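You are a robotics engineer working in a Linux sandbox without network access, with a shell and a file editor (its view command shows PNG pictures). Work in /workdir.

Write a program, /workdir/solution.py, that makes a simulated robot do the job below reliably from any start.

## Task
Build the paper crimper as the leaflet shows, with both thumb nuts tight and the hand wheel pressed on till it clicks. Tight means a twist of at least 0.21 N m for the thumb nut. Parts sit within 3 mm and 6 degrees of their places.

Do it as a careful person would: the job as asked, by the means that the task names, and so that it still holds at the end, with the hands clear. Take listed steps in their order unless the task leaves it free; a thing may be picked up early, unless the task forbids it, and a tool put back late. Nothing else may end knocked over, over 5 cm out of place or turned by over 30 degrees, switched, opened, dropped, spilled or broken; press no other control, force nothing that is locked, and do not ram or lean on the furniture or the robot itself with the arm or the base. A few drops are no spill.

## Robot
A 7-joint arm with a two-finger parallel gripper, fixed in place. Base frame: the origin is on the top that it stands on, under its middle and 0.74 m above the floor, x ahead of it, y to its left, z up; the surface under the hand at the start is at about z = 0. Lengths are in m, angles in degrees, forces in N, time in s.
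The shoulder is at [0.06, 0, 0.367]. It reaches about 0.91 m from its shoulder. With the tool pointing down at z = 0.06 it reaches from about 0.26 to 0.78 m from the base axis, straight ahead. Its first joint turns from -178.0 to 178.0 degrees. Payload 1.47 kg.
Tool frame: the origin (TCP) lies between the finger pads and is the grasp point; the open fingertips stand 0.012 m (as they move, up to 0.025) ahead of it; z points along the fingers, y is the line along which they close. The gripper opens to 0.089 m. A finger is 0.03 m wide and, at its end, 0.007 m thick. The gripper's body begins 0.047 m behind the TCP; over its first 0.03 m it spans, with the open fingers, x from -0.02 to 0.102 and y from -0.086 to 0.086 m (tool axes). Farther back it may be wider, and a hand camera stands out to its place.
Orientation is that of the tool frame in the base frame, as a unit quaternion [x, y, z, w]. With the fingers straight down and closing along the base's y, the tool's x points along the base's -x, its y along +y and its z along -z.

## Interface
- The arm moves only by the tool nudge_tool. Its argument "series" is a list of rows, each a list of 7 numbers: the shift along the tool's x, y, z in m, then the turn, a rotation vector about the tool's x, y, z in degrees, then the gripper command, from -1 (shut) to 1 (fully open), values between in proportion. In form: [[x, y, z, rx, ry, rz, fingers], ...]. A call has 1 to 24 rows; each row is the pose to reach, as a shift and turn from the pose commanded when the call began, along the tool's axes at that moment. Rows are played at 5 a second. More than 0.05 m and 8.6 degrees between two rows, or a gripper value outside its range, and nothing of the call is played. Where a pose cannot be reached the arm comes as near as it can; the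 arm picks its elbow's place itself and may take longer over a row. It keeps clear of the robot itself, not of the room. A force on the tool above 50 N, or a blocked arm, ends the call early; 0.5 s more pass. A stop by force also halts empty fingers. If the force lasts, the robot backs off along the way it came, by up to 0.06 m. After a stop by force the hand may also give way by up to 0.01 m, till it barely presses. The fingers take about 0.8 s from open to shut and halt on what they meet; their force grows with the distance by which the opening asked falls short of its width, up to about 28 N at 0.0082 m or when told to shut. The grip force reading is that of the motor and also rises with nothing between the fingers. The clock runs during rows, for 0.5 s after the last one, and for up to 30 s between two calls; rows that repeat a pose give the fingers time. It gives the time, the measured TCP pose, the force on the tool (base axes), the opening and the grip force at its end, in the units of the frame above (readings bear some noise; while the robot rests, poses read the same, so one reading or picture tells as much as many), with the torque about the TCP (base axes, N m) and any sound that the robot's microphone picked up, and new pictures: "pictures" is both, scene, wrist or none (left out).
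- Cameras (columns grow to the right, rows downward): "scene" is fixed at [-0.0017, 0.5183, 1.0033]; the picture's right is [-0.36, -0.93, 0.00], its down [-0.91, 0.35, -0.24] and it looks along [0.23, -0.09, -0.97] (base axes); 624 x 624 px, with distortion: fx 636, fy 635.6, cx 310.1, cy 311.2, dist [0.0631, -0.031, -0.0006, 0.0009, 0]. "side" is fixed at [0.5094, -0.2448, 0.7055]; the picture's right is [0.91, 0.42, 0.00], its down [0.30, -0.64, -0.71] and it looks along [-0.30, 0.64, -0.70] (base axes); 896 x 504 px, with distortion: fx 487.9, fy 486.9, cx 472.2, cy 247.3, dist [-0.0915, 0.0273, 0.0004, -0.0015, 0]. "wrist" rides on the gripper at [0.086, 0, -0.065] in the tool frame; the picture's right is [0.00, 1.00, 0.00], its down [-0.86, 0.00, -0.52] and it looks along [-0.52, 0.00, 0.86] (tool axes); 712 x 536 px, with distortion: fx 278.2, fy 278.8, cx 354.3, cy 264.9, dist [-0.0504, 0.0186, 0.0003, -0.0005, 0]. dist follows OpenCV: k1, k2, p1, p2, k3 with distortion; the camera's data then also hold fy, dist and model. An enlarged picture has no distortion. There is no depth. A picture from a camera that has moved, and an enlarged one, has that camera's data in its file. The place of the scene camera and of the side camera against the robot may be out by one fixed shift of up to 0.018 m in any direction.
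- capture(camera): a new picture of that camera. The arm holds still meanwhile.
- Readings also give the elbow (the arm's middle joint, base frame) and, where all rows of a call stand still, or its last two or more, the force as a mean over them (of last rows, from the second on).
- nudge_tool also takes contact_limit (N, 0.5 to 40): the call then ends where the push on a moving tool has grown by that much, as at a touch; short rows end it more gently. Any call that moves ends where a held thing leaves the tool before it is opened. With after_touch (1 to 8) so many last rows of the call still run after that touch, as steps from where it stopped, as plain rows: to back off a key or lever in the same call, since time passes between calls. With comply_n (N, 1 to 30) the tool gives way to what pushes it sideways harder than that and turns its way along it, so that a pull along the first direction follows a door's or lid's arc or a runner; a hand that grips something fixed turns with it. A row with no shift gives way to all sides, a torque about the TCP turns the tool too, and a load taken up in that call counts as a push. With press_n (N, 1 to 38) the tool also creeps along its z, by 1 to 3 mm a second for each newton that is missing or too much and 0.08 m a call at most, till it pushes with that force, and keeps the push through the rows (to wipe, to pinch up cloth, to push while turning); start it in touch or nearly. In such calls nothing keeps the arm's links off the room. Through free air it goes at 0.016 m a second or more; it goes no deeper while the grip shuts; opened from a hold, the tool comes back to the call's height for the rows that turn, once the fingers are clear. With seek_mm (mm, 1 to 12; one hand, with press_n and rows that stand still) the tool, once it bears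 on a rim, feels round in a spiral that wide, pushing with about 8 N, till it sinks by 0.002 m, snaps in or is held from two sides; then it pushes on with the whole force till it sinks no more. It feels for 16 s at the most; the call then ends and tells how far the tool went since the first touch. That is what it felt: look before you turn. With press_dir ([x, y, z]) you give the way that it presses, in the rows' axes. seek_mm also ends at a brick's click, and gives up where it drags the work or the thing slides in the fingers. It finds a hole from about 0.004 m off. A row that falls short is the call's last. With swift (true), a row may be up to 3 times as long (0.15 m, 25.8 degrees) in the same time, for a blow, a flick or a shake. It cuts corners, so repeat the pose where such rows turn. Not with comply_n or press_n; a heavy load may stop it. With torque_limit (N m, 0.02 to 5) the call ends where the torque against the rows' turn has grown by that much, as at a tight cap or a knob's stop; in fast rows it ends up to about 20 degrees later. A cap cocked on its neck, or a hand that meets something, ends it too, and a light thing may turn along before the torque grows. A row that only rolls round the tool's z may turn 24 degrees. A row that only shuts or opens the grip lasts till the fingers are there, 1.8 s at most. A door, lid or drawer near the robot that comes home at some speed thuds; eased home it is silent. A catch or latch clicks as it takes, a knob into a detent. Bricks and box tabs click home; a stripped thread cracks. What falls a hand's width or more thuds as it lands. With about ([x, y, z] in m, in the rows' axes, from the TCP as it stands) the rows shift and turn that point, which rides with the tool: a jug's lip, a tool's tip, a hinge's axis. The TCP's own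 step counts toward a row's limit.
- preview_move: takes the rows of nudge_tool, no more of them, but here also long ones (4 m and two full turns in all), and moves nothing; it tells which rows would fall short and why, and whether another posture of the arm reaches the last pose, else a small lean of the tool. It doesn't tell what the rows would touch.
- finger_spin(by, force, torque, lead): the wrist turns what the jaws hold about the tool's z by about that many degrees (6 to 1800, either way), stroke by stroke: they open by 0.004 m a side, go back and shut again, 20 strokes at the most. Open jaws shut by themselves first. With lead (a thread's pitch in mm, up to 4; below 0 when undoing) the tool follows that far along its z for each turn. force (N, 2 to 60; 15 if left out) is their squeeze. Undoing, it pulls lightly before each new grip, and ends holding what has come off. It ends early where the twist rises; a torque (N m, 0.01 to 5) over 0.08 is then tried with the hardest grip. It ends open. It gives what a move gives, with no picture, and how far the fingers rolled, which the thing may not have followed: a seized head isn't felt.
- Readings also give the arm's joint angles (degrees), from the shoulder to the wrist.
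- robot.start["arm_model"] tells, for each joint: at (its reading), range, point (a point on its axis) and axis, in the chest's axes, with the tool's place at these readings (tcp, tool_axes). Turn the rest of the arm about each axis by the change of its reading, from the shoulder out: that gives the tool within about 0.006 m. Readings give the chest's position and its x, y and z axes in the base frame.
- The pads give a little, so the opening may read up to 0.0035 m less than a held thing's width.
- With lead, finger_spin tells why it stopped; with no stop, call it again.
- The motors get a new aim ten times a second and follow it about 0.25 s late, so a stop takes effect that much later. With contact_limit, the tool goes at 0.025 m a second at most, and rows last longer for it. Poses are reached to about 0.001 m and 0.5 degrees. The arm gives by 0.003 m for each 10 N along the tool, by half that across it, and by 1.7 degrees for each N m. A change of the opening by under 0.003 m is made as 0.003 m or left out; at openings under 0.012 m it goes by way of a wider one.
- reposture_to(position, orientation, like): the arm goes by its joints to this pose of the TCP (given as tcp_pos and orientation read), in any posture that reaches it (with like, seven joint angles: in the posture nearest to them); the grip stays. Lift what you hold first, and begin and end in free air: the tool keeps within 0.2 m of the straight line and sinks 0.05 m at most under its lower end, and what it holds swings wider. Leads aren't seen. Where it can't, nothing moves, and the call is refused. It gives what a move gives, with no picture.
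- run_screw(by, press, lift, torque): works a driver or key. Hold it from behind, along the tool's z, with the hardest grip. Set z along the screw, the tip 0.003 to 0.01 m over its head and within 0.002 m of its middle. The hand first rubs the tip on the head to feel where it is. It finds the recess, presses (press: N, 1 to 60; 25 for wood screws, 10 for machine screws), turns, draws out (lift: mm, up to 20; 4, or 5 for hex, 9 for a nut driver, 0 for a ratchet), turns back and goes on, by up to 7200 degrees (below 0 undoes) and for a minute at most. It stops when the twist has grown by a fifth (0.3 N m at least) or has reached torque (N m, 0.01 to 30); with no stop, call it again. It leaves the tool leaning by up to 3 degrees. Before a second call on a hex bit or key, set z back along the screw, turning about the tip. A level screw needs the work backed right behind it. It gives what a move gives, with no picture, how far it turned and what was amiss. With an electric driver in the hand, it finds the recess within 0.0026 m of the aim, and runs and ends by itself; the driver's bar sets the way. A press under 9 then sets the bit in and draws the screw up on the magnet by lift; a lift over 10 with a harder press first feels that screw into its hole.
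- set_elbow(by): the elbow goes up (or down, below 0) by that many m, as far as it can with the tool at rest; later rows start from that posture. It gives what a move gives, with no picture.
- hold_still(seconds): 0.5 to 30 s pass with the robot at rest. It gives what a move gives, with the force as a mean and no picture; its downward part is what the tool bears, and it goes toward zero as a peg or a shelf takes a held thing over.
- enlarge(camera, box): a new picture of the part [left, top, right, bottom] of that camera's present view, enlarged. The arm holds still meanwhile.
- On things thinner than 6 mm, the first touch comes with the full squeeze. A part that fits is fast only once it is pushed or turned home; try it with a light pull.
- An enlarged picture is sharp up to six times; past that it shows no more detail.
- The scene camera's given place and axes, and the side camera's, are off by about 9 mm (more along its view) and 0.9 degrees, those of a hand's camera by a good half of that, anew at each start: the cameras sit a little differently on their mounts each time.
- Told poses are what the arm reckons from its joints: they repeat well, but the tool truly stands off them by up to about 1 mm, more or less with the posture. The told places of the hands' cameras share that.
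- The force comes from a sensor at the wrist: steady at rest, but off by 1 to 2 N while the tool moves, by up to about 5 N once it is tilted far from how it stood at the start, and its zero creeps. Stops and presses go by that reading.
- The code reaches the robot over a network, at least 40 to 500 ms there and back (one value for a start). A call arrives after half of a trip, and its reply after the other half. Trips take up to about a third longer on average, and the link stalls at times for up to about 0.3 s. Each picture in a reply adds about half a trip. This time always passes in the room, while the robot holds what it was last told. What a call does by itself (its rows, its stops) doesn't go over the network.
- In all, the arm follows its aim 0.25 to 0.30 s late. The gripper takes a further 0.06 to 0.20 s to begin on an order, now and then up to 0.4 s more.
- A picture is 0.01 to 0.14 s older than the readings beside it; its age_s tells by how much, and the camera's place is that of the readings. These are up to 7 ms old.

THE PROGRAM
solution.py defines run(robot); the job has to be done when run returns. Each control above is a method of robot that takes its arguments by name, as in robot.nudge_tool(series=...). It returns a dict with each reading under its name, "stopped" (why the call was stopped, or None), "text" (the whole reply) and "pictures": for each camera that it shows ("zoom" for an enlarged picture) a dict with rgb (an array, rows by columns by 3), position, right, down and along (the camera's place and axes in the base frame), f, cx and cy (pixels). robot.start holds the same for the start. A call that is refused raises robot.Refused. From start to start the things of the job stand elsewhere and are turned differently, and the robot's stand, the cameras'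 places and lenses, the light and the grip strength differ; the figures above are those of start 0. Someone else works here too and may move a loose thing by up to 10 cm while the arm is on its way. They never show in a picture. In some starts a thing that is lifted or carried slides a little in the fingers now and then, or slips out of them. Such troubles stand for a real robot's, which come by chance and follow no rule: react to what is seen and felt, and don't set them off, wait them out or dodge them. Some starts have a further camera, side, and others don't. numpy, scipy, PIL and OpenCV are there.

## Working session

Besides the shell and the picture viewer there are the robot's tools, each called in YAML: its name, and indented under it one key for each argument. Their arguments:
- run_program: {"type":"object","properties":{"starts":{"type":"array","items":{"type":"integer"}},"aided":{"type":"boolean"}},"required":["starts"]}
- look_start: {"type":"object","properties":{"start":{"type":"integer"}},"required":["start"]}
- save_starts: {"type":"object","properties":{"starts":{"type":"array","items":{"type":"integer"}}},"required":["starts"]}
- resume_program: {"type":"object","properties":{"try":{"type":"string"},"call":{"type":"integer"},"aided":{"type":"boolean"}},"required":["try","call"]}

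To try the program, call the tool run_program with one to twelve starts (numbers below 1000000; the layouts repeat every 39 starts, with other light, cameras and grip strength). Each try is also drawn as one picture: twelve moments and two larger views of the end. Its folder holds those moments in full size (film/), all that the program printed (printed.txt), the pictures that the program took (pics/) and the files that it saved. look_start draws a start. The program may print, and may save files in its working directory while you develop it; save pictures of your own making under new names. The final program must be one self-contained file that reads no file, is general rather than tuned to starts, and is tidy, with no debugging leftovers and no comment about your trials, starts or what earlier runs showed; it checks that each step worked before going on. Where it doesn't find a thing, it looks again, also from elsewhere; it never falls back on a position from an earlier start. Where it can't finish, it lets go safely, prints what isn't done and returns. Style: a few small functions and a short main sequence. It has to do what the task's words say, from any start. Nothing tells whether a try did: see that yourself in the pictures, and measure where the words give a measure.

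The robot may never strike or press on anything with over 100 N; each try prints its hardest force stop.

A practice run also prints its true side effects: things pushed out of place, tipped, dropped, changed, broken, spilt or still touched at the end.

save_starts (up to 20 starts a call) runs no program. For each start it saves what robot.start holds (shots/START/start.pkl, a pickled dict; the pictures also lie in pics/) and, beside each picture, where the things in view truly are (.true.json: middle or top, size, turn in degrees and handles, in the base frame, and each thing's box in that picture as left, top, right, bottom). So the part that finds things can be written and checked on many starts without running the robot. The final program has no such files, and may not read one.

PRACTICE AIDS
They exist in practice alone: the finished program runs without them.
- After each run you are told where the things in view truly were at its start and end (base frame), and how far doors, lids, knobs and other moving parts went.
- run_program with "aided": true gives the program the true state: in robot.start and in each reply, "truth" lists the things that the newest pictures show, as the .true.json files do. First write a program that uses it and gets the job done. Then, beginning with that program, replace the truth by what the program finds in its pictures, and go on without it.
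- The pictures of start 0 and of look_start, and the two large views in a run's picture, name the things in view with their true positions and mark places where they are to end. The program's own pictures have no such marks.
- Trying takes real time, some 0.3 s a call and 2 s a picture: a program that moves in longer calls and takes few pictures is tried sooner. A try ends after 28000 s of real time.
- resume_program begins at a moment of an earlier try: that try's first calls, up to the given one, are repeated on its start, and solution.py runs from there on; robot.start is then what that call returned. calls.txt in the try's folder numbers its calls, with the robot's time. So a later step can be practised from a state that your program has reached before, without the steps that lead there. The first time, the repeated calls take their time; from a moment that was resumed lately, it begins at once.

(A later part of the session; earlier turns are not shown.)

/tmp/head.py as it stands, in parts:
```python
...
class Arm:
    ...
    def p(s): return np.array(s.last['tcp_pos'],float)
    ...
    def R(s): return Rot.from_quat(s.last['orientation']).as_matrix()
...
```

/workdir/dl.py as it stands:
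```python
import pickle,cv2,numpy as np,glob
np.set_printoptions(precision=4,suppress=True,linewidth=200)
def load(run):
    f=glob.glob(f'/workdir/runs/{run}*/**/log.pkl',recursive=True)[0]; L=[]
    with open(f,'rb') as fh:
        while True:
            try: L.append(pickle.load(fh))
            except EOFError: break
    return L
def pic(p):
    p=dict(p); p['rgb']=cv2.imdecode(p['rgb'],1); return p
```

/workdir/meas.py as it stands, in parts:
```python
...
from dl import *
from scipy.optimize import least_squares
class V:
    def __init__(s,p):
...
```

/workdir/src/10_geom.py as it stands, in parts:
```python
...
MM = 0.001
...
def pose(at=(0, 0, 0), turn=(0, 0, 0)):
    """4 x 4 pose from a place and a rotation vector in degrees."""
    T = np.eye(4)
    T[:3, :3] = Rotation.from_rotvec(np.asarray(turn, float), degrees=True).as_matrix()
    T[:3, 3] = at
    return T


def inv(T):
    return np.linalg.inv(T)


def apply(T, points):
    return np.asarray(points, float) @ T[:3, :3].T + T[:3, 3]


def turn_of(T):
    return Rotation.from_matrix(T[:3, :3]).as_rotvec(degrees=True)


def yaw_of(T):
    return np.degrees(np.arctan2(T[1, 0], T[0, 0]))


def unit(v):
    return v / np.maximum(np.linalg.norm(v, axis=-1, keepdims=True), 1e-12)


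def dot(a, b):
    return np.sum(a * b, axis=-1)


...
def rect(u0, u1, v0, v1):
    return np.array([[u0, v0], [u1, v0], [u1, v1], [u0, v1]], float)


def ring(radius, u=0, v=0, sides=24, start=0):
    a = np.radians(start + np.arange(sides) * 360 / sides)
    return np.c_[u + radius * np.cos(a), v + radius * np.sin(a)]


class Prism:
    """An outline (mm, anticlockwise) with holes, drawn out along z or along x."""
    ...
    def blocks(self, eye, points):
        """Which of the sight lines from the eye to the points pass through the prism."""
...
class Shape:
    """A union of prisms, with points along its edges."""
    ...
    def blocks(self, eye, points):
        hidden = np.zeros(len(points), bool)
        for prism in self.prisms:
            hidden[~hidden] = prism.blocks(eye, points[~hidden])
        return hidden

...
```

```bash
cd /workdir; cut -c1-200 runs/010*/printed.txt | head -80
```

```text
arr [-0.8  0.   0. ] [-0.11  0.   -0.22] [72.4, 8.4, -5.8, 129.7, 1.3, 41.9, -110.6]
rz 0.1 [-0.8  0.   0.1] [-0.11  0.   -0.22] [72.4, 8.4, -5.8, 129.6, 1.3, 41.9, -110.6]
rz 0.2 [-0.8  0.   0. ] [-0.11  0.    0.36] [72.4, 8.4, -5.8, 129.6, 1.3, 41.9, -110.1]
rz 0.3 [-0.8  0.   0. ] [-0.11  0.    0.36] [72.4, 8.4, -5.8, 129.6, 1.3, 41.9, -110.1]
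rz 0.4 [-0.8  0.   0. ] [-0.11  0.    0.36] [72.4, 8.4, -5.8, 129.6, 1.3, 41.9, -110.1]
rz 0.5 [-0.8  0.   0. ] [-0.11  0.    0.36] [72.4, 8.4, -5.8, 129.6, 1.3, 41.9, -110.1]
rz 0.6 [-0.8  0.   0. ] [-0.11  0.    0.36] [72.4, 8.4, -5.8, 129.6, 1.3, 41.9, -110.1]
rz 0.7 [-0.8  0.   0. ] [-0.11  0.    0.81] [72.5, 8.4, -5.9, 129.7, 1.3, 41.9, -109.6]
rz 0.8 [-0.8  0.   0. ] [-0.11  0.    0.81] [72.5, 8.4, -5.9, 129.7, 1.3, 41.9, -109.6]
rz 0.9 [-0.8  0.   0. ] [-0.11  0.    0.81] [72.4, 8.4, -5.9, 129.7, 1.3, 41.9, -109.6]
rz 1.0 [-0.8  0.   0. ] [-0.11  0.    0.81] [72.5, 8.4, -5.9, 129.6, 1.3, 41.9, -109.6]
rz 1.1 [-0.8  0.   0. ] [-0.11  0.    0.81] [72.5, 8.4, -5.9, 129.7, 1.3, 41.9, -109.6]
rz 1.2 [-0.8  0.   0. ] [-0.11  0.    1.27] [72.5, 8.4, -5.9, 129.7, 1.3, 41.9, -109.1]
rz 1.3 [-0.8  0.   0. ] [-0.11  0.    1.27] [72.5, 8.4, -5.9, 129.7, 1.3, 41.9, -109.1]
rz 1.4 [-0.8  0.   0. ] [-0.11  0.    1.27] [72.5, 8.4, -5.9, 129.7, 1.3, 41.9, -109.1]
rz 1.3 [-0.8  0.   0. ] [-0.11  0.    1.27] [72.5, 8.4, -5.9, 129.7, 1.3, 41.9, -109.1]
rz 1.2 [-0.8  0.   0. ] [-0.11  0.    1.27] [72.5, 8.4, -5.9, 129.7, 1.3, 41.9, -109.1]
rz 1.1 [-0.8  0.   0. ] [-0.11  0.    1.27] [72.5, 8.4, -5.9, 129.7, 1.3, 41.9, -109.1]
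rz 1.0 [-0.9  0.  -0.1] [-0.11  0.    0.81] [72.4, 8.4, -5.8, 129.7, 1.3, 41.9, -109.6]
rz 0.9 [-0.8  0.  -0.1] [-0.11  0.    0.81] [72.4, 8.4, -5.8, 129.7, 1.3, 41.9, -109.6]
rz 0.8 [-0.8  0.  -0.1] [-0.11  0.    0.81] [72.4, 8.4, -5.8, 129.7, 1.3, 41.9, -109.6]
rz 0.7 [-0.8  0.  -0.1] [-0.11  0.    0.81] [72.4, 8.4, -5.8, 129.7, 1.3, 41.9, -109.6]
rz 0.6 [-0.8  0.  -0.1] [-0.11  0.    0.81] [72.4, 8.4, -5.8, 129.7, 1.3, 41.9, -109.6]
rz 0.5 [-0.9  0.  -0.1] [-0.11  0.    0.24] [72.4, 8.4, -5.7, 129.7, 1.3, 41.9, -110.1]
rz 0.4 [-0.9  0.  -0.1] [-0.11  0.    0.24] [72.4, 8.4, -5.8, 129.7, 1.3, 41.9, -110.1]
rz 0.3 [-0.9  0.  -0.1] [-0.11  0.    0.24] [72.4, 8.4, -5.8, 129.7, 1.3, 41.9, -110.1]
rz 0.2 [-0.9  0.  -0.1] [-0.11  0.    0.24] [72.4, 8.4, -5.8, 129.7, 1.3, 41.9, -110.1]
rz 0.1 [-0.9  0.  -0.1] [-0.11  0.    0.24] [72.4, 8.4, -5.8, 129.7, 1.3, 41.9, -110.1]
rz 0.0 [ 0.3  0.1 -0.5] [-0.11  0.   -0.22] [72.2, 8.4, -5.7, 129.6, 1.3, 41.9, -110.7]
y 0.2 [ 0.3  0.1 -0.4] [-0.11  0.   -0.22] [72.2, 8.4, -5.7, 129.6, 1.3, 41.9, -110.7]
y 0.4 [-0.5  1.1 -0.4] [-0.11  0.   -0.33] [72.3, 8.6, -5.7, 129.4, 1.3, 41.9, -110.6]
y 0.6 [-0.5  1.1 -0.3] [-0.11  0.   -0.33] [72.3, 8.6, -5.7, 129.4, 1.3, 41.9, -110.6]
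y 0.8 [-0.5  1.1 -0.3] [-0.11  0.   -0.33] [72.3, 8.6, -5.7, 129.4, 1.3, 41.9, -110.6]
y 1.0 [-0.5  1.1 -0.3] [-0.11  0.   -0.33] [72.3, 8.6, -5.7, 129.4, 1.3, 41.9, -110.6]
y 1.2 [-0.5  1.1 -0.3] [-0.11  0.   -0.33] [72.3, 8.6, -5.7, 129.4, 1.3, 41.9, -110.6]
y 1.4 [-0.2  2.3 -0.3] [-0.11  0.   -0.33] [72.3, 8.8, -5.6, 129.2, 1.3, 42.0, -110.6]
y 1.6 [-0.2  2.3 -0.2] [-0.11  0.   -0.22] [72.3, 8.7, -5.6, 129.2, 1.3, 42.0, -110.6]
y 1.8 [-0.2  2.3 -0.3] [-0.11  0.   -0.22] [72.3, 8.7, -5.6, 129.2, 1.3, 42.0, -110.6]
y 2.0 [-0.3  2.3 -0.3] [-0.11  0.   -0.33] [72.3, 8.7, -5.6, 129.2, 1.3, 42.0, -110.6]
y 2.2 [-0.2  2.3 -0.3] [-0.11  0.   -0.33] [72.3, 8.7, -5.6, 129.2, 1.3, 42.0, -110.6]
y 2.4 [ 0.   2.8 -0.4] [-0.11  0.   -0.22] [72.3, 8.9, -5.6, 129.0, 1.4, 42.0, -110.6]
y 2.2 [ 0.   2.8 -0.4] [-0.11  0.   -0.33] [72.3, 8.9, -5.6, 129.0, 1.4, 42.0, -110.6]
y 2.0 [-0.2  2.1 -0.4] [-0.11  0.   -0.33] [72.2, 8.7, -5.6, 129.3, 1.3, 42.0, -110.6]
y 1.8 [-0.2  2.2 -0.5] [-0.11  0.   -0.33] [72.2, 8.8, -5.6, 129.2, 1.3, 42.0, -110.6]
y 1.6 [-0.2  2.1 -0.5] [-0.11  0.   -0.22] [72.2, 8.8, -5.6, 129.2, 1.3, 42.0, -110.6]
y 1.4 [-0.2  2.2 -0.5] [-0.11  0.   -0.33] [72.2, 8.8, -5.6, 129.2, 1.3, 42.0, -110.6]
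y 1.2 [-0.2  2.2 -0.5] [-0.11  0.   -0.22] [72.2, 8.8, -5.6, 129.2, 1.3, 42.0, -110.6]
y 1.0 [-0.2  2.2 -0.5] [-0.11  0.   -0.33] [72.2, 8.8, -5.6, 129.2, 1.3, 42.0, -110.6]
y 0.8 [-0.6  1.2  0.4] [-0.11  0.   -0.22] [72.2, 8.5, -5.6, 129.4, 1.3, 42.1, -110.5]
y 0.6 [-0.6  1.2  0.4] [-0.11  0.   -0.22] [72.2, 8.5, -5.6, 129.4, 1.3, 42.1, -110.5]
y 0.4 [-0.6  1.2  0.4] [-0.11  0.   -0.33] [72.2, 8.5, -5.6, 129.4, 1.3, 42.1, -110.5]
y 0.2 [-0.5  1.2  0.4] [-0.11  0.   -0.22] [72.2, 8.5, -5.6, 129.4, 1.3, 42.1, -110.5]
y 0.0 [ 0.1 -0.2  0.3] [-0.11  0.   -0.22] [72.1, 8.3, -5.7, 129.6, 1.3, 42.0, -110.7]
x 0.2 [ 0.  -0.2  0.2] [-0.11  0.   -0.33] [72.2, 8.3, -5.7, 129.6, 1.3, 42.0, -110.7]
x 0.4 [-1.   0.2  0.3] [-0.11  0.   -0.33] [72.2, 8.3, -5.6, 129.7, 1.3, 42.0, -110.5]
x 0.6 [-1.   0.2  0.3] [-0.11  0.   -0.33] [72.2, 8.3, -5.6, 129.7, 1.3, 42.0, -110.5]
x 0.8 [-0.9  0.2  0.3] [-0.11  0.   -0.33] [72.2, 8.3, -5.6, 129.7, 1.3, 42.0, -110.5]
x 1.0 [-0.9  0.2  0.3] [-0.11  0.   -0.33] [72.2, 8.3, -5.6, 129.7, 1.3, 42.0, -110.5]
x 1.2 [-1.   0.2  0.3] [-0.11  0.   -0.33] [72.2, 8.3, -5.6, 129.7, 1.3, 42.0, -110.5]
x 1.4 [-2.   0.6  0.4] [-0.11  0.   -0.33] [72.3, 8.3, -5.5, 129.7, 1.3, 42.0, -110.4]
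x 1.6 [-1.9  0.5  0.4] [-0.11  0.   -0.33] [72.3, 8.3, -5.5, 129.7, 1.3, 42.0, -110.4]
x 1.8 [-1.9  0.5  0.4] [-0.11  0.   -0.33] [72.3, 8.3, -5.5, 129.7, 1.3, 42.0, -110.4]
x 2.0 [-1.9  0.5  0.4] [-0.11  0.   -0.33] [72.3, 8.3, -5.5, 129.7, 1.3, 42.0, -110.4]
x 2.2 [-1.9  0.5  0.4] [-0.11  0.   -0.33] [72.3, 8.3, -5.5, 129.7, 1.3, 42.0, -110.4]
x 2.4 [-2.9  0.9  0.2] [-0.11  0.   -0.33] [72.3, 8.3, -5.5, 129.7, 1.2, 42.0, -110.2]
x 2.2 [-2.8  0.9  0.2] [-0.11  0.   -0.22] [72.3, 8.3, -5.5, 129.7, 1.2, 42.0, -110.2]
x 2.0 [-1.8  0.6  0.2] [-0.11  0.   -0.22] [72.3, 8.3, -5.5, 129.7, 1.3, 42.0, -110.4]
x 1.8 [-1.8  0.6  0.2] [-0.11  0.   -0.22] [72.3, 8.3, -5.5, 129.7, 1.3, 42.0, -110.4]
x 1.6 [-1.8  0.6  0.2] [-0.11  0.   -0.33] [72.3, 8.3, -5.5, 129.7, 1.3, 42.0, -110.4]
x 1.4 [-1.8  0.6  0.2] [-0.11  0.   -0.22] [72.3, 8.3, -5.5, 129.7, 1.3, 42.0, -110.4]
x 1.2 [-1.8  0.6  0.2] [-0.11  0.   -0.33] [72.3, 8.3, -5.5, 129.7, 1.3, 42.0, -110.4]
x 1.0 [-1.2  0.4  0.4] [-0.11  0.   -0.22] [72.2, 8.3, -5.5, 129.7, 1.3, 42.0, -110.5]
x 0.8 [-1.2  0.4  0.4] [-0.11  0.   -0.33] [72.2, 8.3, -5.5, 129.7, 1.3, 42.0, -110.5]
x 0.6 [-1.2  0.4  0.4] [-0.11  0.   -0.22] [72.2, 8.3, -5.5, 129.7, 1.3, 42.0, -110.5]
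x 0.4 [-1.2  0.4  0.4] [-0.11  0.   -0.33] [72.2, 8.3, -5.5, 129.7, 1.3, 42.0, -110.5]
x 0.2 [-1.2  0.4  0.4] [-0.11  0.   -0.33] [72.2, 8.3, -5.5, 129.7, 1.3, 42.0, -110.5]
x 0.0 [-0.1 -0.1  0.2] [-0.11  0.   -0.22] [72.1, 8.3, -5.6, 129.7, 1.3, 42.0, -110.6]
out and back [0.003, 0, 0] [-0.3  0.   0.1] [-0.11  0.   -0.22] [72.0, 8.4, -5.5, 129.7, 1.3, 42.0, -110.6]
out and back [0.003, 0, 0] [-0.4  0.1  0.1] [-0.11  0.   -0.22] [72.0, 8.4, -5.4, 129.7, 1.2, 41.9, -110.6]
out and back [-0.003, 0, 0] [ 0.1  0.6 -0.1] [-0.11  0.   -0.33] [71.9, 8.5, -5.3, 129.5, 1.2, 42.0, -110.6]
```

```bash
cd /workdir; python3 - <<'EOF'
import pickle,numpy as np
from dl import *
D,F,fix,G=pickle.load(open('frame1.pkl','rb')); print({k:round(float(v),2) for k,v in D.items()})
L=load('009')
for e in L:
    if e.get('stopped'): print(e['stopped']); print(e['text']); break
L=load('007')
for e in L[:12]:
    print(e['call'],e['args'] if e['call']=='enlarge' else '',{c:{k:v for k,v in p.items() if k!='rgb'} for c,p in e['pictures'].items()})
from scipy.spatial.transform import Rotation as R
for s in range(0,40,4):
    st=pickle.load(open(f'shots/{s}/start.pkl','rb')); w=st['pictures']['wrist']; Rt=R.from_quat(st['orientation']).as_matrix()
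    print(s,Rt.T@(np.array(w['position'])-st['tcp_pos']),Rt.T@w['right'],Rt.T@w['along'],w['f'],w['cx'],w['cy'],w['rgb'].shape,st['tcp_pos'],st['joint angles'],st['chest position'])
print(st.keys()); print(st['arm_model'])
EOF
```

```text
{'base': 11.68, 'bb': 2.0, 'ux': 80.0, 'ut': 9.88, 'slot': 12.55, 'uw': 27.93, 'top': 105.89, 'floor': 33.75, 'ub': 0.8, 'sr': 3.99, 'sy': 20.2, 'st': 127.1, 'pr': 8.96, 'px': 25.99, 'py': 45.0, 'ph': 62.06, 'nr': 4.0, 'nh': 66.41, 'bx': 91.84, 'by': 74.83, 'sr2': 2.99, 'st2': 127.13, 'nr2': 2.75, 'nh2': 67.7}
stopped in row 1: the force on the tool changed by as much as was asked; the commanded pose now lies on the row's line, as far along as the tool got
clock: 35.8
tcp_pos: [0.0498, 0.4204, 0.0255]
orientation: [0.036, 0.999, 0.002, 0.0]
contact_force: [-0.1, 0.0, 0.9]
ft_torque: [0.0, 0.0, 0.0]
opening: 0.0217
grip_force: 0.1
joint angles: [89.6, 31.1, 1.3, 136.9, -3.3, 11.8, -82.0]
elbow: [0.06, 0.196, 0.5913]
joints allow a turn about the tool's z of: [110.0, -140.0]
chest position: [-0.0003, 0.0001, 0.3668]
chest axes: [[1.0, 0.0, 0.0], [0.0, 1.0, 0.0], [0.0, 0.0, 1.0]]
stopped in row 1: the force on the tool changed by as much as was asked; the commanded pose now lies on the row's line, as far along as the tool got
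nudge_tool  {}
nudge_tool  {'wrist': {'position': array([0.1834, 0.3358, 0.3051]), 'right': array([ 0.0014,  1.    , -0.0005]), 'down': array([ 0.8562, -0.001 ,  0.5167]), 'along': array([ 0.5167, -0.0012, -0.8562]), 'f': 278.2, 'cx': 354.3, 'cy': 264.9, 'fy': 278.8, 'dist': array([-0.0504,  0.0186,  0.0003, -0.0005,  0.    ]), 'model': 'radial', 'age_s': 0.014}}
enlarge {'camera': 'wrist', 'box': [199, 58, 509, 291]} {'zoom': {'position': array([0.1834, 0.3358, 0.3051]), 'right': array([ 0.0014,  1.    , -0.0006]), 'down': array([ 0.8562, -0.0009,  0.5167]), 'along': array([ 0.5167, -0.0013, -0.8562]), 'f': 619.2, 'cx': 356.1, 'cy': 477.2, 'age_s': 0.036}}
enlarge {'camera': 'wrist', 'box': [169, 111, 339, 238]} {'zoom': {'position': array([0.1834, 0.3358, 0.3051]), 'right': array([ 0.0013,  1.    , -0.0007]), 'down': array([ 0.8562, -0.0008,  0.5167]), 'along': array([ 0.5167, -0.0013, -0.8562]), 'f': 1130.2, 'cx': 774.0, 'cy': 644.8, 'age_s': 0.045}}
enlarge {'camera': 'wrist', 'box': [369, 126, 535, 250]} {'zoom': {'position': array([0.1834, 0.3358, 0.3051]), 'right': array([ 0.0013,  1.    , -0.0007]), 'down': array([ 0.8562, -0.0008,  0.5167]), 'along': array([ 0.5167, -0.0013, -0.8562]), 'f': 1157.2, 'cx': -61.3, 'cy': 596.8, 'age_s': 0.013}}
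nudge_tool  {}
nudge_tool  {'wrist': {'position': array([0.06  , 0.3353, 0.2314]), 'right': array([-0.0028,  1.    ,  0.001 ]), 'down': array([0.6924, 0.0012, 0.7215]), 'along': array([ 0.7215,  0.0027, -0.6924]), 'f': 278.2, 'cx': 354.3, 'cy': 264.9, 'fy': 278.8, 'dist': array([-0.0504,  0.0186,  0.0003, -0.0005,  0.    ]), 'model': 'radial', 'age_s': 0.04}}
enlarge {'camera': 'wrist', 'box': [204, 155, 502, 379]} {'zoom': {'position': array([0.06  , 0.3353, 0.2314]), 'right': array([-0.0029,  1.    ,  0.0009]), 'down': array([0.6923, 0.0013, 0.7216]), 'along': array([ 0.7216,  0.0027, -0.6923]), 'f': 651.6, 'cx': 358.7, 'cy': 264.4, 'age_s': 0.029}}
enlarge {'camera': 'wrist', 'box': [177, 219, 338, 340]} {'zoom': {'position': array([0.06  , 0.3353, 0.2314]), 'right': array([-0.003 ,  1.    ,  0.0009]), 'down': array([0.6923, 0.0014, 0.7216]), 'along': array([ 0.7216,  0.0027, -0.6923]), 'f': 1204.3, 'cx': 782.5, 'cy': 205.1, 'age_s': 0.021}}
enlarge {'camera': 'wrist', 'box': [368, 230, 523, 347]} {'zoom': {'position': array([0.0599, 0.3352, 0.2313]), 'right': array([-0.003 ,  1.    ,  0.0008]), 'down': array([0.6923, 0.0015, 0.7216]), 'along': array([ 0.7216,  0.0027, -0.6923]), 'f': 1249.4, 'cx': -61.7, 'cy': 161.4, 'age_s': 0.03}}
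nudge_tool  {}
nudge_tool  {'wrist': {'position': array([0.1787, 0.3972, 0.2845]), 'right': array([0.7067, 0.7074, 0.0077]), 'down': array([ 0.6011, -0.6063,  0.5206]), 'along': array([ 0.373 , -0.3633, -0.8538]), 'f': 278.2, 'cx': 354.3, 'cy': 264.9, 'fy': 278.8, 'dist': array([-0.0504,  0.0186,  0.0003, -0.0005,  0.    ]), 'model': 'radial', 'age_s': 0.032}}
0 [ 0.0869  0.001  -0.0655] [0.0009 1.     0.0014] [-0.5169 -0.0008  0.856 ] 278.2 354.3 264.9 (536, 712, 3) [0.0144, 0.4806, 0.3192] [90.8, 3.0, 4.7, 114.7, -0.3, 62.3, -84.3] [-0.0003, 0.0001, 0.3668]
4 [ 0.0858  0.0002 -0.065 ] [-0.0006  1.      0.0014] [-0.5186 -0.0016  0.8551] 278.2 354.3 264.9 (536, 712, 3) [0.0243, 0.4966, 0.2637] [87.0, 9.3, 7.4, 116.6, -1.5, 54.2, -84.7] [-0.0001, 0.0001, 0.367]
8 [ 0.0858 -0.0007 -0.0655] [-0.0002  1.     -0.0009] [-0.5169  0.0006  0.8561] 278.2 354.3 264.9 (536, 712, 3) [0.333, 0.1449, 0.327] [55.7, -35.3, -23.9, 145.8, -14.7, 67.8, -138.5] [0.0001, -0.0, 0.3671]
12 [ 0.0872  0.     -0.0653] [-0.0002  1.     -0.0004] [-0.5172  0.0003  0.8559] 278.2 354.3 264.9 (536, 712, 3) [0.2565, 0.3088, 0.347] [49.7, -20.9, 7.0, 134.3, 2.7, 66.5, -124.8] [-0.0001, -0.0001, 0.367]
16 [ 0.0865 -0.0007 -0.0656] [-0.0011  1.      0.0003] [-0.5174 -0.0008  0.8558] 278.2 354.3 264.9 (536, 712, 3) [0.2287, 0.3905, 0.2831] [60.6, -5.4, 5.9, 130.5, 0.7, 55.0, -113.9] [-0.0, -0.0, 0.3671]
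20 [ 0.0871 -0.0005 -0.0655] [-0.0004  1.     -0.0003] [-0.5172  0.      0.8559] 278.2 354.3 264.9 (536, 712, 3) [0.4299, 0.1743, 0.3017] [74.4, -14.6, -46.6, 131.7, -12.3, 59.1, -144.8] [-0.0, 0.0001, 0.367]
24 [ 0.0869  0.0008 -0.0656] [-0.0011  1.      0.001 ] [-0.5174 -0.0013  0.8557] 278.2 354.3 264.9 (536, 712, 3) [-0.1009, 0.4137, 0.2686] [105.0, -0.9, 6.3, 128.1, 0.1, 52.7, -68.8] [0.0001, 0.0001, 0.3669]
28 [ 0.0857 -0.0003 -0.0653] [0.0008 1.     0.0008] [-0.5178 -0.0002  0.8555] 278.2 354.3 264.9 (536, 712, 3) [0.3061, 0.3951, 0.3294] [52.4, -0.8, 5.7, 117.4, 0.0, 63.3, -121.9] [0.0001, 0.0, 0.367]
32 [ 0.0873 -0.0001 -0.0653] [0.0005 1.     0.0021] [-0.5172 -0.0016  0.8559] 278.2 354.3 264.9 (536, 712, 3) [0.205, 0.435, 0.3608] [63.9, -3.3, 7.5, 115.1, 0.4, 68.2, -108.7] [0.0001, 0.0, 0.3669]
36 [ 0.0852  0.0003 -0.0657] [0.0006 1.     0.0011] [-0.5175 -0.0006  0.8557] 278.2 354.3 264.9 (536, 712, 3) [0.4069, 0.2287, 0.336] [45.0, -10.7, -10.9, 126.7, -2.3, 63.8, -144.7] [-0.0, -0.0, 0.367]
dict_keys(['stopped', 'text', 'clock', 'tcp_pos', 'orientation', 'contact_force', 'ft_torque', 'opening', 'grip_force', 'joint angles', 'elbow', 'chest position', 'chest axes', 'pictures', 'arm_model'])
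{'at': [45.01, -10.71, -10.92, 126.74, -2.26, 63.79, -144.71], 'range': [[-175.0, 175.0], [-116.0, 118.0], [-175.0, 175.0], [-3.0, 181.0], [-175.0, 175.0], [-95.0, 178.0], [-175.0, 175.0]], 'point': [[0.06, 0.0, 0.0], [0.06, 0.0, 0.0], [0.0215, -0.0385, 0.2879], [0.0643, -0.0097, 0.2975], [0.3449, 0.185, 0.2158], [0.3449, 0.185, 0.2158], [0.407, 0.2289, 0.1188]], 'axis': [[0.0, 0.0, 1.0], [-0.7073, 0.7069, 0.0], [-0.1314, -0.1315, 0.9826], [-0.5629, 0.8258, 0.0352], [0.7325, 0.5182, -0.4415], [-0.5775, 0.8164, -0.0001], [0.0002, 0.0, -1.0]], 'slides': [False, False, False, False, False, False, False], 'tcp': [0.407, 0.2289, -0.031], 'tool_axes': [[-1.0, 0.0001, -0.0002], [0.0001, 1.0, 0.0], [0.0002, 0.0, -1.0]]}
```

```bash
cd /workdir; cat > src/20_parts.py <<'EOF'


# ---------------------------------------------------------------- the kit
# Sizes in mm. Every part has its x along the rollers and its z up, as it sits in the crimper.

def frame_shape():
    prisms = [Prism(rect(-92, 92, -75, 75), 2, 14, bevel=2)]
    upright = [[-28, 14], [28, 14], [28, 108], [12.45, 108], [12.45, 36], [-12.45, 36], [-12.45, 108], [-28, 108]]
    for end in (1, -1):
        prisms += [Prism(upright, 75 * end, 85 * end, 'x', bevel=1.1),
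                   Prism(ring(4, 80 * end, -20.2 * end), 108, 129)]
        for side in (1, -1):
            prisms += [Prism(ring(9, 26 * end, 45 * side), 14, 64), Prism(ring(4, 26 * end, 45 * side), 64, 68.5)]
    return Shape(prisms)


def block_shape(height, below, above):
    """A bearing block: a web between two flanges, with a notch below, above or both."""
    arc = ring(5.35, sides=16)[:9]

    def outline(half):
        return np.vstack([[-half, 0], *[arc[::-1]] * below, [half, 0],
                          [half, height], *[arc * [1, -1] + [0, height]] * above, [-half, height]])

    return Shape([Prism(outline(12), -5.4, 5.4, 'x', bevel=0.5)]
                 + [Prism(outline(16), 5.4 * end, 9.45 * end, 'x', bevel=0.5) for end in (1, -1)], step=1)


def roller_shape(reach):
    steps = [(5, -92, -70), (8, -70, -50), (18, -50, 50), (8, 50, 70), (5, 70, reach)]
    return Shape([Prism(ring(radius), low, high, 'x') for radius, low, high in steps], step=1.5)


def table_shape():
    plate = Prism(rect(-50, 50, -24, 24), 0, 6, holes=[ring(4.4, 26), ring(4.4, -26)], bevel=1)
    return Shape([plate] + [Prism(rect(x, x + 8, -24, 24), 6, 19.8, bevel=1) for x in (-50, 42)], step=1.5)


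def bridge_shape():
    plate = Prism(rect(-91, 91, -30, 30), 0, 8, holes=[ring(4.93, 80, -20.2), ring(4.93, -80, 20.2)])
    return Shape([plate, Prism(rect(-34.5, 34.5, -7, 7), 8, 28, bevel=2)], step=1.5)


def nut_shape():
    return Shape([Prism(ring(14, sides=12), 5, 15, holes=[ring(4.35)]),
                  Prism(ring(8), 0, 5, holes=[ring(4.35)])], step=1)


def wheel_shape():
    return Shape([Prism(ring(24.8), 0, 22, 'x', holes=[ring(5.55)]), Prism(ring(21), 22, 25.7, 'x')], step=1)


def hand_shape(opening):
    """The fingers and the palm, in the tool's axes."""
    gap, tip = opening / 2 / MM, fingertip(opening) / MM
    prisms = [Prism(rect(-21, 21, -60, 60), -90, -46)]
    for inner, outer, low, high in ((gap, gap + 8, tip - 14, tip), (gap, gap + 12, tip - 38, tip - 14),
                                    (gap + 3, gap + 40, -46, tip - 38)):
        prisms += [Prism(rect(-16.5, 16.5, *sorted((inner * side, outer * side))), low, high) for side in (1, -1)]
    return Shape(prisms, step=12)


def fingertip(opening):
    """How far the fingertips stand ahead of the TCP."""
    return np.sqrt(54.7 ** 2 - (opening / 2 / MM - 9.4) ** 2) * MM - 30 * MM


class Kind:
    def __init__(self, name, shape, colour):
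        self.name, self.shape, self.colour = name, shape, colour
        self.low, self.high = shape.points.min(0), shape.points.max(0)
        self.middle = (self.low + self.high) / 2
        self.corners = np.array(np.meshgrid(*zip(self.low, self.high))).reshape(3, -1).T


FRAME = Kind('crimper frame', frame_shape(), 'teal')
SADDLE = Kind('brass saddle', block_shape(16, False, True), 'brass')
SPACER = Kind('white spacer', block_shape(36.4, True, True), 'white')
KEEPER = Kind('black keeper', block_shape(19, True, False), 'black')
DRIVE = Kind('drive roller', roller_shape(114), 'steel')
TOP = Kind('top roller', roller_shape(92), 'pink')
TABLE = Kind('feed table', table_shape(), 'white')
BRIDGE = Kind('crimper bridge', bridge_shape(), 'teal')
NUT = Kind('thumb nut', nut_shape(), 'brass')
WHEEL = Kind('hand wheel', wheel_shape(), 'black')
EOF
cat > src/30_vision.py <<'EOF'


# ---------------------------------------------------------------- seeing

def camera_pose(picture):
    T = pose(picture['position'])
    T[:3, :3] = Rotation.from_matrix(np.c_[picture['right'], picture['down'], picture['along']]).as_matrix()
    return T


class Camera:
    """The wrist camera: its lens, its place on the tool as told, and as measured."""

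    def __init__(self, picture, tool):
        self.f, self.centre = picture['f'], np.array([picture['cx'], picture['cy']])
        self.size = np.array(picture['rgb'].shape[1::-1])
        self.told = inv(tool) @ camera_pose(picture)
        self.mount = self.told.copy()

    def box_round(self, tool, points):
        """The part of the picture, in the picture's own shape, that holds the points."""
        q = apply(inv(tool @ self.mount), points)
        uv = (q[:, :2] / np.maximum(q[:, 2:], 0.02) * self.f + self.centre).clip(0, self.size)
        size = self.size * np.clip(np.max((np.ptp(uv, axis=0) + 24) / self.size), 1 / 6, 1)
        corner = ((uv.min(0) + uv.max(0) - size) / 2).clip(0, self.size - size)
        return [int(v) for v in (*corner, *(corner + size))]


class View:
    """An undistorted picture, and where the tool stood when it was taken."""

    def __init__(self, camera, picture, tcp, opening):
        self.camera, self.rgb = camera, picture['rgb']
        self.f, self.centre = picture['f'], np.array([picture['cx'], picture['cy']])
        self.size = np.array(self.rgb.shape[1::-1])
        self.image = np.sqrt(self.rgb.astype(np.float32) + 4) * 16
        self.tool = camera_pose(picture) @ inv(camera.told)
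        self.tool[:3, 3] = tcp
        self.hand = hand_shape(opening)

    @property
    def eye(self):
        return self.tool @ self.camera.mount

    def pixels(self, points):
        q = apply(inv(self.eye), points)
        return q[..., :2] / np.maximum(q[..., 2:], 1e-3) * self.f + self.centre

    def shows(self, points, others=()):
        """Which points lie in the picture, hidden neither by the hand nor by the other things."""
        uv, eye = self.pixels(points), self.eye[:3, 3]
        seen = (uv > 4).all(1) & (uv < self.size - 4).all(1)
        nearer = points + unit(eye - points) * 0.8 * MM
        for shape, T in [(self.hand, self.tool)] + [(kind.shape, T) for kind, T in others]:
            seen[seen] = ~shape.blocks(apply(inv(T), eye), apply(inv(T), nearer[seen]))
        return seen

    def edges(self, kind, T, others=()):
        """The edge points of a part that show: places, pixels and normals in the picture."""
        points, dirs, _ = kind.shape.outline(apply(inv(T), self.eye[:3, 3]))
        points, dirs = apply(T, points), dirs @ T[:3, :3].T
        seen = self.shows(points, others)
        points, uv = points[seen], self.pixels(points[seen])
        along = unit(self.pixels(points + dirs[seen] * 0.1 * MM) - uv)
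        return points, uv, along[:, ::-1] * [-1, 1]

    def contrast(self, uv, normals, reach):
        """How sharply the colour changes along each normal, pixel by pixel from -reach to reach."""
        steps = np.arange(-reach - 4, reach + 5)[None, :, None] * normals[:, None] + uv[:, None]
        strip = 0
        for aside in range(-3, 4):
            grid = (steps + aside * normals[:, None, ::-1] * [-1, 1]).astype(np.float32)
            strip = strip + cv2.remap(self.image, grid, None, cv2.INTER_LINEAR, borderMode=cv2.BORDER_REPLICATE)
        return np.linalg.norm(gaussian_filter1d(strip / 7, 1.0, axis=1, order=1), axis=2)[:, 4:-4]


def nearest_edges(contrast):
    """Per row, how far from the middle the likeliest edge lies, and whether there is one."""
    reach = contrast.shape[1] // 2
    before, here, after = contrast[:, :-2], contrast[:, 1:-1], contrast[:, 2:]
    offsets = np.arange(1 - reach, reach) + 0.5 * (before - after) / np.minimum(before - 2 * here + after, -1e-6)
    peaks = (here > before) & (here >= after) & (here > 1.5)
    merit = peaks * np.minimum(here, 8) * np.exp(-0.5 * (offsets / (0.6 * reach)) ** 2)
    best = np.arange(len(merit)), merit.argmax(1)
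    return offsets[best], merit[best] > 0


def edge_rows(views, kind, T, axes, others, reach):
    """For all edge points: how they move (pixels for each mm or degree of the part, then of the camera),
    and the contrast along their normals."""
    slopes, contrasts = [np.zeros((0, 12))], [np.zeros((0, 2 * reach + 1))]
    for view in views:
        points, uv, normals = view.edges(kind, T, others)
        if len(points):
            q = apply(inv(view.eye), points)
            pull = np.c_[normals, -dot(normals, q[:, :2]) / q[:, 2]] * view.f / q[:, 2:]
            push, lever = pull @ view.eye[:3, :3].T @ axes, (points - apply(T, kind.middle)) @ axes
            slopes.append(np.c_[push * MM, np.radians(np.cross(lever, push)),
                                -pull * MM, -np.radians(np.cross(q, pull))])
            contrasts.append(view.contrast(uv, normals, reach))
    return np.vstack(slopes), np.vstack(contrasts)


def shifted(kind, T, step, axes):
    """A pose after a step (mm, degrees) along and about the axes, through the part's middle."""
    pivot = pose(apply(T, kind.middle))
    pivot[:3, :3] = axes
    return pivot @ pose(step[:3] * MM, step[3:6]) @ inv(pivot) @ T


def best_step(slopes, contrast, spread):
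    """The step, within about twice the spread, that lays the most edge points on edges."""
    reach, rng = contrast.shape[1] // 2, np.random.default_rng(0)
    pick = rng.permutation(len(slopes))[:400]
    merit = contrast[pick] / (contrast[pick] + 4)
    merit -= gaussian_filter1d(merit, 6, axis=1)
    steps = np.zeros((1, 6))
    for scale, blur in ((1, 2.5), (0.4, 2), (0.2, 1.2), (0.1, 0.7)):
        steps = np.vstack([steps, steps[rng.integers(len(steps), size=2500)] + rng.normal(size=(2500, 6)) * spread * scale])
        columns = np.rint(steps @ slopes[pick, :6].T + reach).astype(int).clip(0, 2 * reach)
        score = gaussian_filter1d(merit, blur, axis=1)[np.arange(len(pick)), columns].mean(1)
        steps = steps[np.argsort(0.001 * np.sum((steps / spread) ** 2, 1) - score)[:25]]
    return steps[0]


def fit(views, kind, T, spread, others=(), axes=np.eye(3), mount_spread=np.zeros(6)):
    """Refine a part's pose, known to the spread (mm, degrees), till its edges lie on those in the views.
    With a mount spread the camera's place on the tool is refined too. Gives the pose and the share of
    edge points that were found."""
    spread = np.r_[spread, mount_spread] + 1e-4
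    slopes, contrast = edge_rows(views, kind, T, axes, others, 48)
    if len(slopes) < 20:
        return T, 0.0
    total = np.r_[best_step(slopes, contrast, spread[:6]), np.zeros(6)]
    T, share = shifted(kind, T, total, axes), 0.0
    for reach in (8, 5, 4, 4):
        slopes, contrast = edge_rows(views, kind, T, axes, others, reach)
        if len(slopes) < 20:
            return T, 0.0
        offsets, found = nearest_edges(contrast)
        step, scale = np.zeros(12), reach / 4
        for _ in range(8):
            misses = offsets - slopes @ step
            weighted = slopes.T * found / (1 + (misses / scale) ** 2) ** 2 / (10 * scale ** 2)
            step = np.linalg.solve(weighted @ slopes + np.diag(spread ** -2), weighted @ offsets - total / spread ** 2)
        T, total = shifted(kind, T, step, axes), total + step
        views[0].camera.mount = views[0].camera.mount @ pose(step[6:9] * MM, step[9:])
        share = np.mean(found & (np.abs(offsets - slopes @ step) < 1.5))
    return T, share
EOF
sed -i 's/^from scipy.spatial.transform import Rotation/from scipy.ndimage import gaussian_filter1d\nfrom scipy.spatial.transform import Rotation/' src/10_geom.py
cat > t_fit.py <<'EOF'
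import glob,time
for f in ['10_geom','20_parts','30_vision']: exec(open(f'/workdir/src/{f}.py').read())
from dl import *
from PIL import Image
def toolpose(e):
    T=pose(e['tcp_pos']); T[:3,:3]=Rotation.from_quat(e['orientation']).as_matrix(); return T
st=pickle.load(open('shots/0/start.pkl','rb'))
cam=Camera(st['pictures']['wrist'],toolpose(st))
L=load('007'); views=[]; last=None
for e in L:
    if 'tcp_pos' in e: last=e
    if 'zoom' in e['pictures']:
        p=pic(e['pictures']['zoom']); t=camera_pose(p)@inv(cam.told)
        views.append(View(cam,p,last['tcp_pos'],last['opening']))
        # readings of that run were not at rest
        d=np.array([.0005,-.001,0]); R=t[:3,:3]; views[-1].tool[:3,3]=p['position']-R@[.0864,0,-.0656]-(st['pictures']['wrist']['position']-st['tcp_pos']-toolpose(st)[:3,:3]@[.0864,0,-.0656])
T=pose([.245,.332,0],[0,0,-92])
vs=views[0:30:3]
for k in range(3):
    t0=time.time()
    if k==0:
        for v in vs: 
            t,s=fit([v],FRAME,T,[10,10,10,.5,.5,2]); print(t[:3,3]*1000,turn_of(t),s)
    T,s=fit(vs,FRAME,T,[10,10,.5,.1,.1,2],mount_spread=[8,8,8,.5,.5,.5]); print(T[:3,3]*1000,turn_of(T),s,(inv(cam.told)@cam.mount)[:3,3]*1000,time.time()-t0)
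EOF
python3 t_fit.py
```

```text
[244.3843 328.4417  11.2047] [  0.2285  -0.1532 -93.9392] 0.8506006006006006
[242.1658 327.7742  11.7635] [  0.3322  -0.2095 -93.9074] 0.9002998500749625
[239.5757 327.6007  11.3434] [  0.0682  -0.2823 -93.9425] 0.8787878787878788
[235.7169 330.538   11.4451] [ -0.1974  -0.2462 -93.9058] 0.8570287539936102
[235.4504 333.2528  11.8126] [ -0.1452  -0.2787 -93.9353] 0.889261744966443
[235.3467 335.6565  11.4143] [ -0.2268  -0.1486 -93.9326] 0.8831587429492345
[238.4757 339.215   11.1509] [ -0.2447  -0.0042 -93.9692] 0.8562783661119516
[235.9735 339.4964  10.2707] [ -0.1615   0.0654 -93.9571] 0.866565579984837
[243.2431 339.7805  11.506 ] [ -0.079    0.162  -93.9863] 0.8818958818958819
[247.1425 336.7276  11.3356] [  0.0986   0.1702 -93.9221] 0.8678343949044586
[248.6022 334.0583  -0.0393] [ -0.0223   0.0038 -92.6042] 0.31816059757236226 [-0.6252 -0.466   0.1634] 2.469649314880371
[253.5078 331.1787   0.0831] [  0.0136   0.0356 -90.5703] 0.3001956947162427 [-1.2553  0.0727  0.1171] 1.0297746658325195
[253.4269 319.5634  -0.1463] [  0.0184   0.0858 -89.2276] 0.25605867346938777 [-1.7651  0.8799 -0.4842] 1.0191466808319092
```

```bash
cd /workdir; python3 - <<'EOF'
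s=open('src/30_vision.py').read()
a=s.index('def edge_rows')
s=s[:a]+'''def edge_rows(views, kind, T, axes, others, reach):
    """For all edge points: how far they move (pixels for each mm or degree of the part),
    and the contrast along their normals."""
    slopes, contrasts = [np.zeros((0, 6))], [np.zeros((0, 2 * reach + 1))]
    for view in views:
        points, uv, normals = view.edges(kind, T, others)
        if len(points):
            q = apply(inv(view.eye), points)
            push = np.c_[normals, -dot(normals, q[:, :2]) / q[:, 2]] * view.f / q[:, 2:] @ view.eye[:3, :3].T @ axes
            lever = (points - apply(T, kind.middle)) @ axes
            slopes.append(np.c_[push * MM, np.radians(np.cross(lever, push))])
            contrasts.append(view.contrast(uv, normals, reach))
    return np.vstack(slopes), np.vstack(contrasts)


def shifted(kind, T, step, axes):
    """A pose after a step (mm, degrees) along and about the axes, through the part's middle."""
    pivot = pose(apply(T, kind.middle))
    pivot[:3, :3] = axes
    return pivot @ pose(step[:3] * MM, step[3:]) @ inv(pivot) @ T


def best_step(slopes, contrast, spread):
    """The step, within about twice the spread, that lays the most edge points on edges."""
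    reach, rng = contrast.shape[1] // 2, np.random.default_rng(0)
    pick = rng.permutation(len(slopes))[:400]
    merit = contrast[pick] / (contrast[pick] + 4)
    merit -= gaussian_filter1d(merit, 6, axis=1)
    steps = np.zeros((1, 6))
    for scale, blur in ((1, 2.5), (0.4, 2), (0.2, 1.2), (0.1, 0.7)):
        tried = steps[rng.integers(len(steps), size=2500)] + rng.normal(size=(2500, 6)) * spread * scale
        steps = np.vstack([steps, tried])
        columns = np.rint(steps @ slopes[pick].T + reach).astype(int).clip(0, 2 * reach)
        score = gaussian_filter1d(merit, blur, axis=1)[np.arange(len(pick)), columns].mean(1)
        steps = steps[np.argsort(0.001 * np.sum((steps / spread) ** 2, 1) - score)[:25]]
    return steps[0]


def fit(views, kind, T, spread, others=(), axes=np.eye(3)):
    """Refine a part's pose, known to the spread (mm, degrees), till its edges lie on those in the views.
    Gives the pose and the share of its edge points that were found."""
    spread, total, share = np.asarray(spread, float), np.zeros(6), 0.0
    for reach in (48, 8, 5, 4, 4):
        slopes, contrast = edge_rows(views, kind, T, axes, others, reach)
        if len(slopes) < 20:
            return T, 0.0
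        if reach > 8:
            step = best_step(slopes, contrast, spread)
        else:
            offsets, found = nearest_edges(contrast)
            step, scale = np.zeros(6), reach / 4
            for _ in range(8):
                weighted = slopes.T * found / (1 + ((offsets - slopes @ step) / scale) ** 2) ** 2 / (10 * scale ** 2)
                step = np.linalg.solve(weighted @ slopes + np.diag(spread ** -2),
                                       weighted @ offsets - total / spread ** 2)
            share = np.mean(found & (np.abs(offsets - slopes @ step) < 1.5))
        T, total = shifted(kind, T, step, axes), total + step
    return T, share


def calibrate(camera, sightings):
    """Set the camera's place on the tool so that the frame, as fitted in several views, stands in one place,
    level on the bench. Gives that place and the worst disagreement."""
    seen = [(view.tool, inv(view.eye) @ T) for view, T in sightings]

    def solution(x):
        return camera.told @ pose(x[:3] * MM, x[3:6]), pose(x[6:9] * MM, x[9:]) @ pose(turn=Z * yaw)

    def misses(x):
        mount, frame = solution(x)
        gaps = [pose(-FRAME.middle) @ inv(frame) @ tool @ mount @ T @ pose(FRAME.middle) for tool, T in seen]
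        return np.concatenate([np.r_[gap[:3, 3] / (0.3 * MM), turn_of(gap) / 0.1] for gap in gaps]
                              + [x[:3] / 10, x[3:6] / 0.6, x[8:9] / 0.7, x[9:11] / 0.1])

    first = sightings[0][1]
    yaw = yaw_of(first)
    best = least_squares(misses, np.r_[np.zeros(6), first[:2, 3] / MM, np.zeros(4)], loss='soft_l1')
    camera.mount, frame = solution(best.x)
    return frame, np.abs(best.fun).max()
'''
open('src/30_vision.py','w').write(s)
s=open('src/10_geom.py').read().replace('from scipy.spatial.t','from scipy.optimize import least_squares\nfrom scipy.spatial.t')
open('src/10_geom.py','w').write(s)
s=open('t_fit.py').read()
s=s[:s.index('for k in range(3)')]+'''
for sub in (vs,vs[::3],vs[1::2],vs[:4]):
  cam.mount=cam.told.copy(); T=pose([.245,.332,0],[0,0,-92])
  for k in range(2):
    t0=time.time()
    S=[(v,fit([v],FRAME,T,[10,10,10,.5,.5,2])[0]) for v in sub]
    T,w=calibrate(cam,S); m=inv(cam.told)@cam.mount
    print(T[:3,3]*1000,turn_of(T),w,m[:3,3]*1000,turn_of(m),time.time()-t0)
  for v in vs:
    t,s=fit([v],FRAME,T,[2,2,2,.2,.2,1]); d=inv(T)@t; print('   ',(apply(d,[0,0,.1])-[0,0,.1])*1000,turn_of(d),s)
'''
open('t_fit.py','w').write(s)
EOF
python3 t_fit.py
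```

```text
[241.469  333.6759   1.0919] [ -0.0125  -0.0625 -93.6996] 1.5598056221799568 [ 5.5337 -6.9148  7.3995] [ 0.2079  0.0764 -0.2389] 1.439925193786621
[241.473  333.6728   1.0831] [ -0.0123  -0.0659 -93.6924] 1.5472809045626799 [ 5.5407 -6.8661  7.4195] [ 0.2216  0.0764 -0.2501] 1.4189231395721436
    [-0.194  -0.2307 -0.0054] [-0.003   0.019   0.0031] 0.8521021021021021
    [ 0.0931  0.2896 -0.0806] [0.0924 0.0082 0.0107] 0.8916363636363637
    [-0.0804  0.0209  0.0481] [-0.0026  0.007   0.0024] 0.8788819875776398
    [ 0.0801 -0.0157  0.1071] [-0.036  -0.0176  0.0337] 0.8514376996805112
    [ 0.1539 -0.1071 -0.0772] [-0.0593 -0.0197 -0.0123] 0.8893545683151718
    [-0.1144  0.0206  0.1024] [ 0.0056 -0.0012  0.0067] 0.8823529411764706
    [-0.0827  0.0278 -0.0878] [ 0.0222 -0.0312 -0.0267] 0.854119425547997
    [ 0.0665  0.0578 -0.1264] [ 0.0266 -0.0081 -0.006 ] 0.8638426626323752
    [ 0.0513 -0.0267  0.1805] [ 0.0099 -0.     -0.043 ] 0.8826728826728827
    [-0.0125 -0.0055  0.0458] [-0.0089  0.005   0.0217] 0.8677290836653386
[241.3947 333.7363   0.042 ] [ -0.0224  -0.0467 -93.704 ] 0.8334431827991414 [ 5.539  -7.4092  8.3344] [ 0.2123  0.0643 -0.2297] 0.5633711814880371
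[241.3969 333.7353   0.042 ] [ -0.0225  -0.0493 -93.7062] 0.8348893472478549 [ 5.5748 -7.3728  8.3489] [ 0.2217  0.0565 -0.2338] 0.5838804244995117
    [-0.1207 -0.1335 -0.0154] [ 0.0104  0.0105 -0.0063] 0.8506006006006006
    [ 0.1749  0.6622 -0.0466] [ 0.1009  0.0038 -0.0002] 0.893090909090909
    [0.02   0.0944 0.0355] [ 0.0055 -0.0003 -0.0077] 0.8781055900621118
    [0.1803 0.0093 0.0919] [-0.0297 -0.0225  0.0236] 0.853035143769968
    [ 0.5108 -0.0913 -0.0377] [-0.0483 -0.0216 -0.0244] 0.8876781223805532
    [-0.0479  0.0233  0.0907] [ 0.0126  0.0014 -0.0022] 0.8815471394037067
    [-0.0534  0.0299 -0.1026] [ 0.0355 -0.0283 -0.0363] 0.854119425547997
    [ 0.0576  0.3354 -0.1167] [ 0.0395 -0.0008 -0.0115] 0.8645990922844176
    [0.0491 0.0167 0.1621] [ 0.0262  0.0022 -0.0518] 0.8834498834498834
    [-0.0021  0.0743  0.0348] [0.005  0.0055 0.0115] 0.8693227091633466
[241.6296 333.6543   0.5634] [  0.0047  -0.0591 -93.7853] 0.9343039101564434 [ 5.7726 -7.1771  7.8343] [ 0.2212  0.0261 -0.1495] 0.7427868843078613
[241.6364 333.6538   0.5607] [  0.0104  -0.0635 -93.7796] 1.1971363216864952 [ 5.7836 -7.0994  7.8475] [ 0.2407  0.0246 -0.1608] 0.737513542175293
    [-0.3609 -0.4425  0.0078] [-0.0277  0.0088 -0.011 ] 0.8513513513513513
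    [ 0.0587  0.2305 -0.0857] [ 0.0747  0.0171 -0.0026] 0.8901818181818182
    [-0.2148 -0.1059  0.0546] [-0.0234  0.0047 -0.0103] 0.8789759503491078
    [-0.009  -0.0761  0.1108] [-0.0429 -0.0157  0.0186] 0.8522364217252396
    [ 0.2071 -0.2641 -0.0804] [-0.0486 -0.017  -0.0249] 0.8876781223805532
    [-0.1293 -0.0249  0.1087] [ 0.006  -0.0025 -0.0086] 0.8823529411764706
    [ 0.01   -0.0557 -0.0811] [ 0.0279 -0.0425 -0.0432] 0.854875283446712
    [ 0.0471  0.0969 -0.1012] [ 0.0304 -0.0018 -0.0184] 0.8638426626323752
    [ 0.1157 -0.1932  0.1825] [ 0.0106 -0.022  -0.0604] 0.8834498834498834
    [ 0.0122 -0.2375  0.0466] [-0.0193 -0.02    0.0069] 0.8678343949044586
[241.4202 333.7867   0.4408] [  0.0095  -0.0158 -93.6029] 1.6236365472032699 [ 5.2542 -7.1439  7.9282] [ 0.2566  0.1492 -0.2893] 0.5881850719451904
[241.4256 333.789    0.44  ] [  0.0162  -0.0179 -93.5865] 1.6106238658976244 [ 5.2326 -7.0799  7.94  ] [ 0.2733  0.1572 -0.3066] 0.5617883205413818
    [-0.0788 -0.2781  0.0218] [-0.0353  0.0123 -0.0121] 0.8521021021021021
    [ 0.0913  0.4375 -0.1167] [ 0.0725 -0.0189  0.0059] 0.8916363636363637
    [-0.0603 -0.0156  0.0451] [-0.0023  0.0186 -0.0132] 0.8796583850931677
    [ 0.0498 -0.0218  0.1055] [-0.0061 -0.0158  0.0221] 0.8554313099041534
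    [ 0.3025 -0.0265 -0.1135] [-0.0394 -0.0165 -0.0222] 0.8868398994132439
    [-0.1482  0.0907  0.123 ] [ 0.0512 -0.0232 -0.0097] 0.8840579710144928
    [-0.0978  0.1412 -0.0826] [ 0.0752 -0.0838 -0.0473] 0.8495842781557067
    [ 0.1114  0.326  -0.1364] [ 0.081  -0.0779 -0.0408] 0.8638426626323752
    [0.1061 0.085  0.1694] [ 0.0293 -0.0807 -0.063 ] 0.8842268842268842
    [0.0958 0.0747 0.0284] [-0.0301 -0.0667  0.0102] 0.8686305732484076
```

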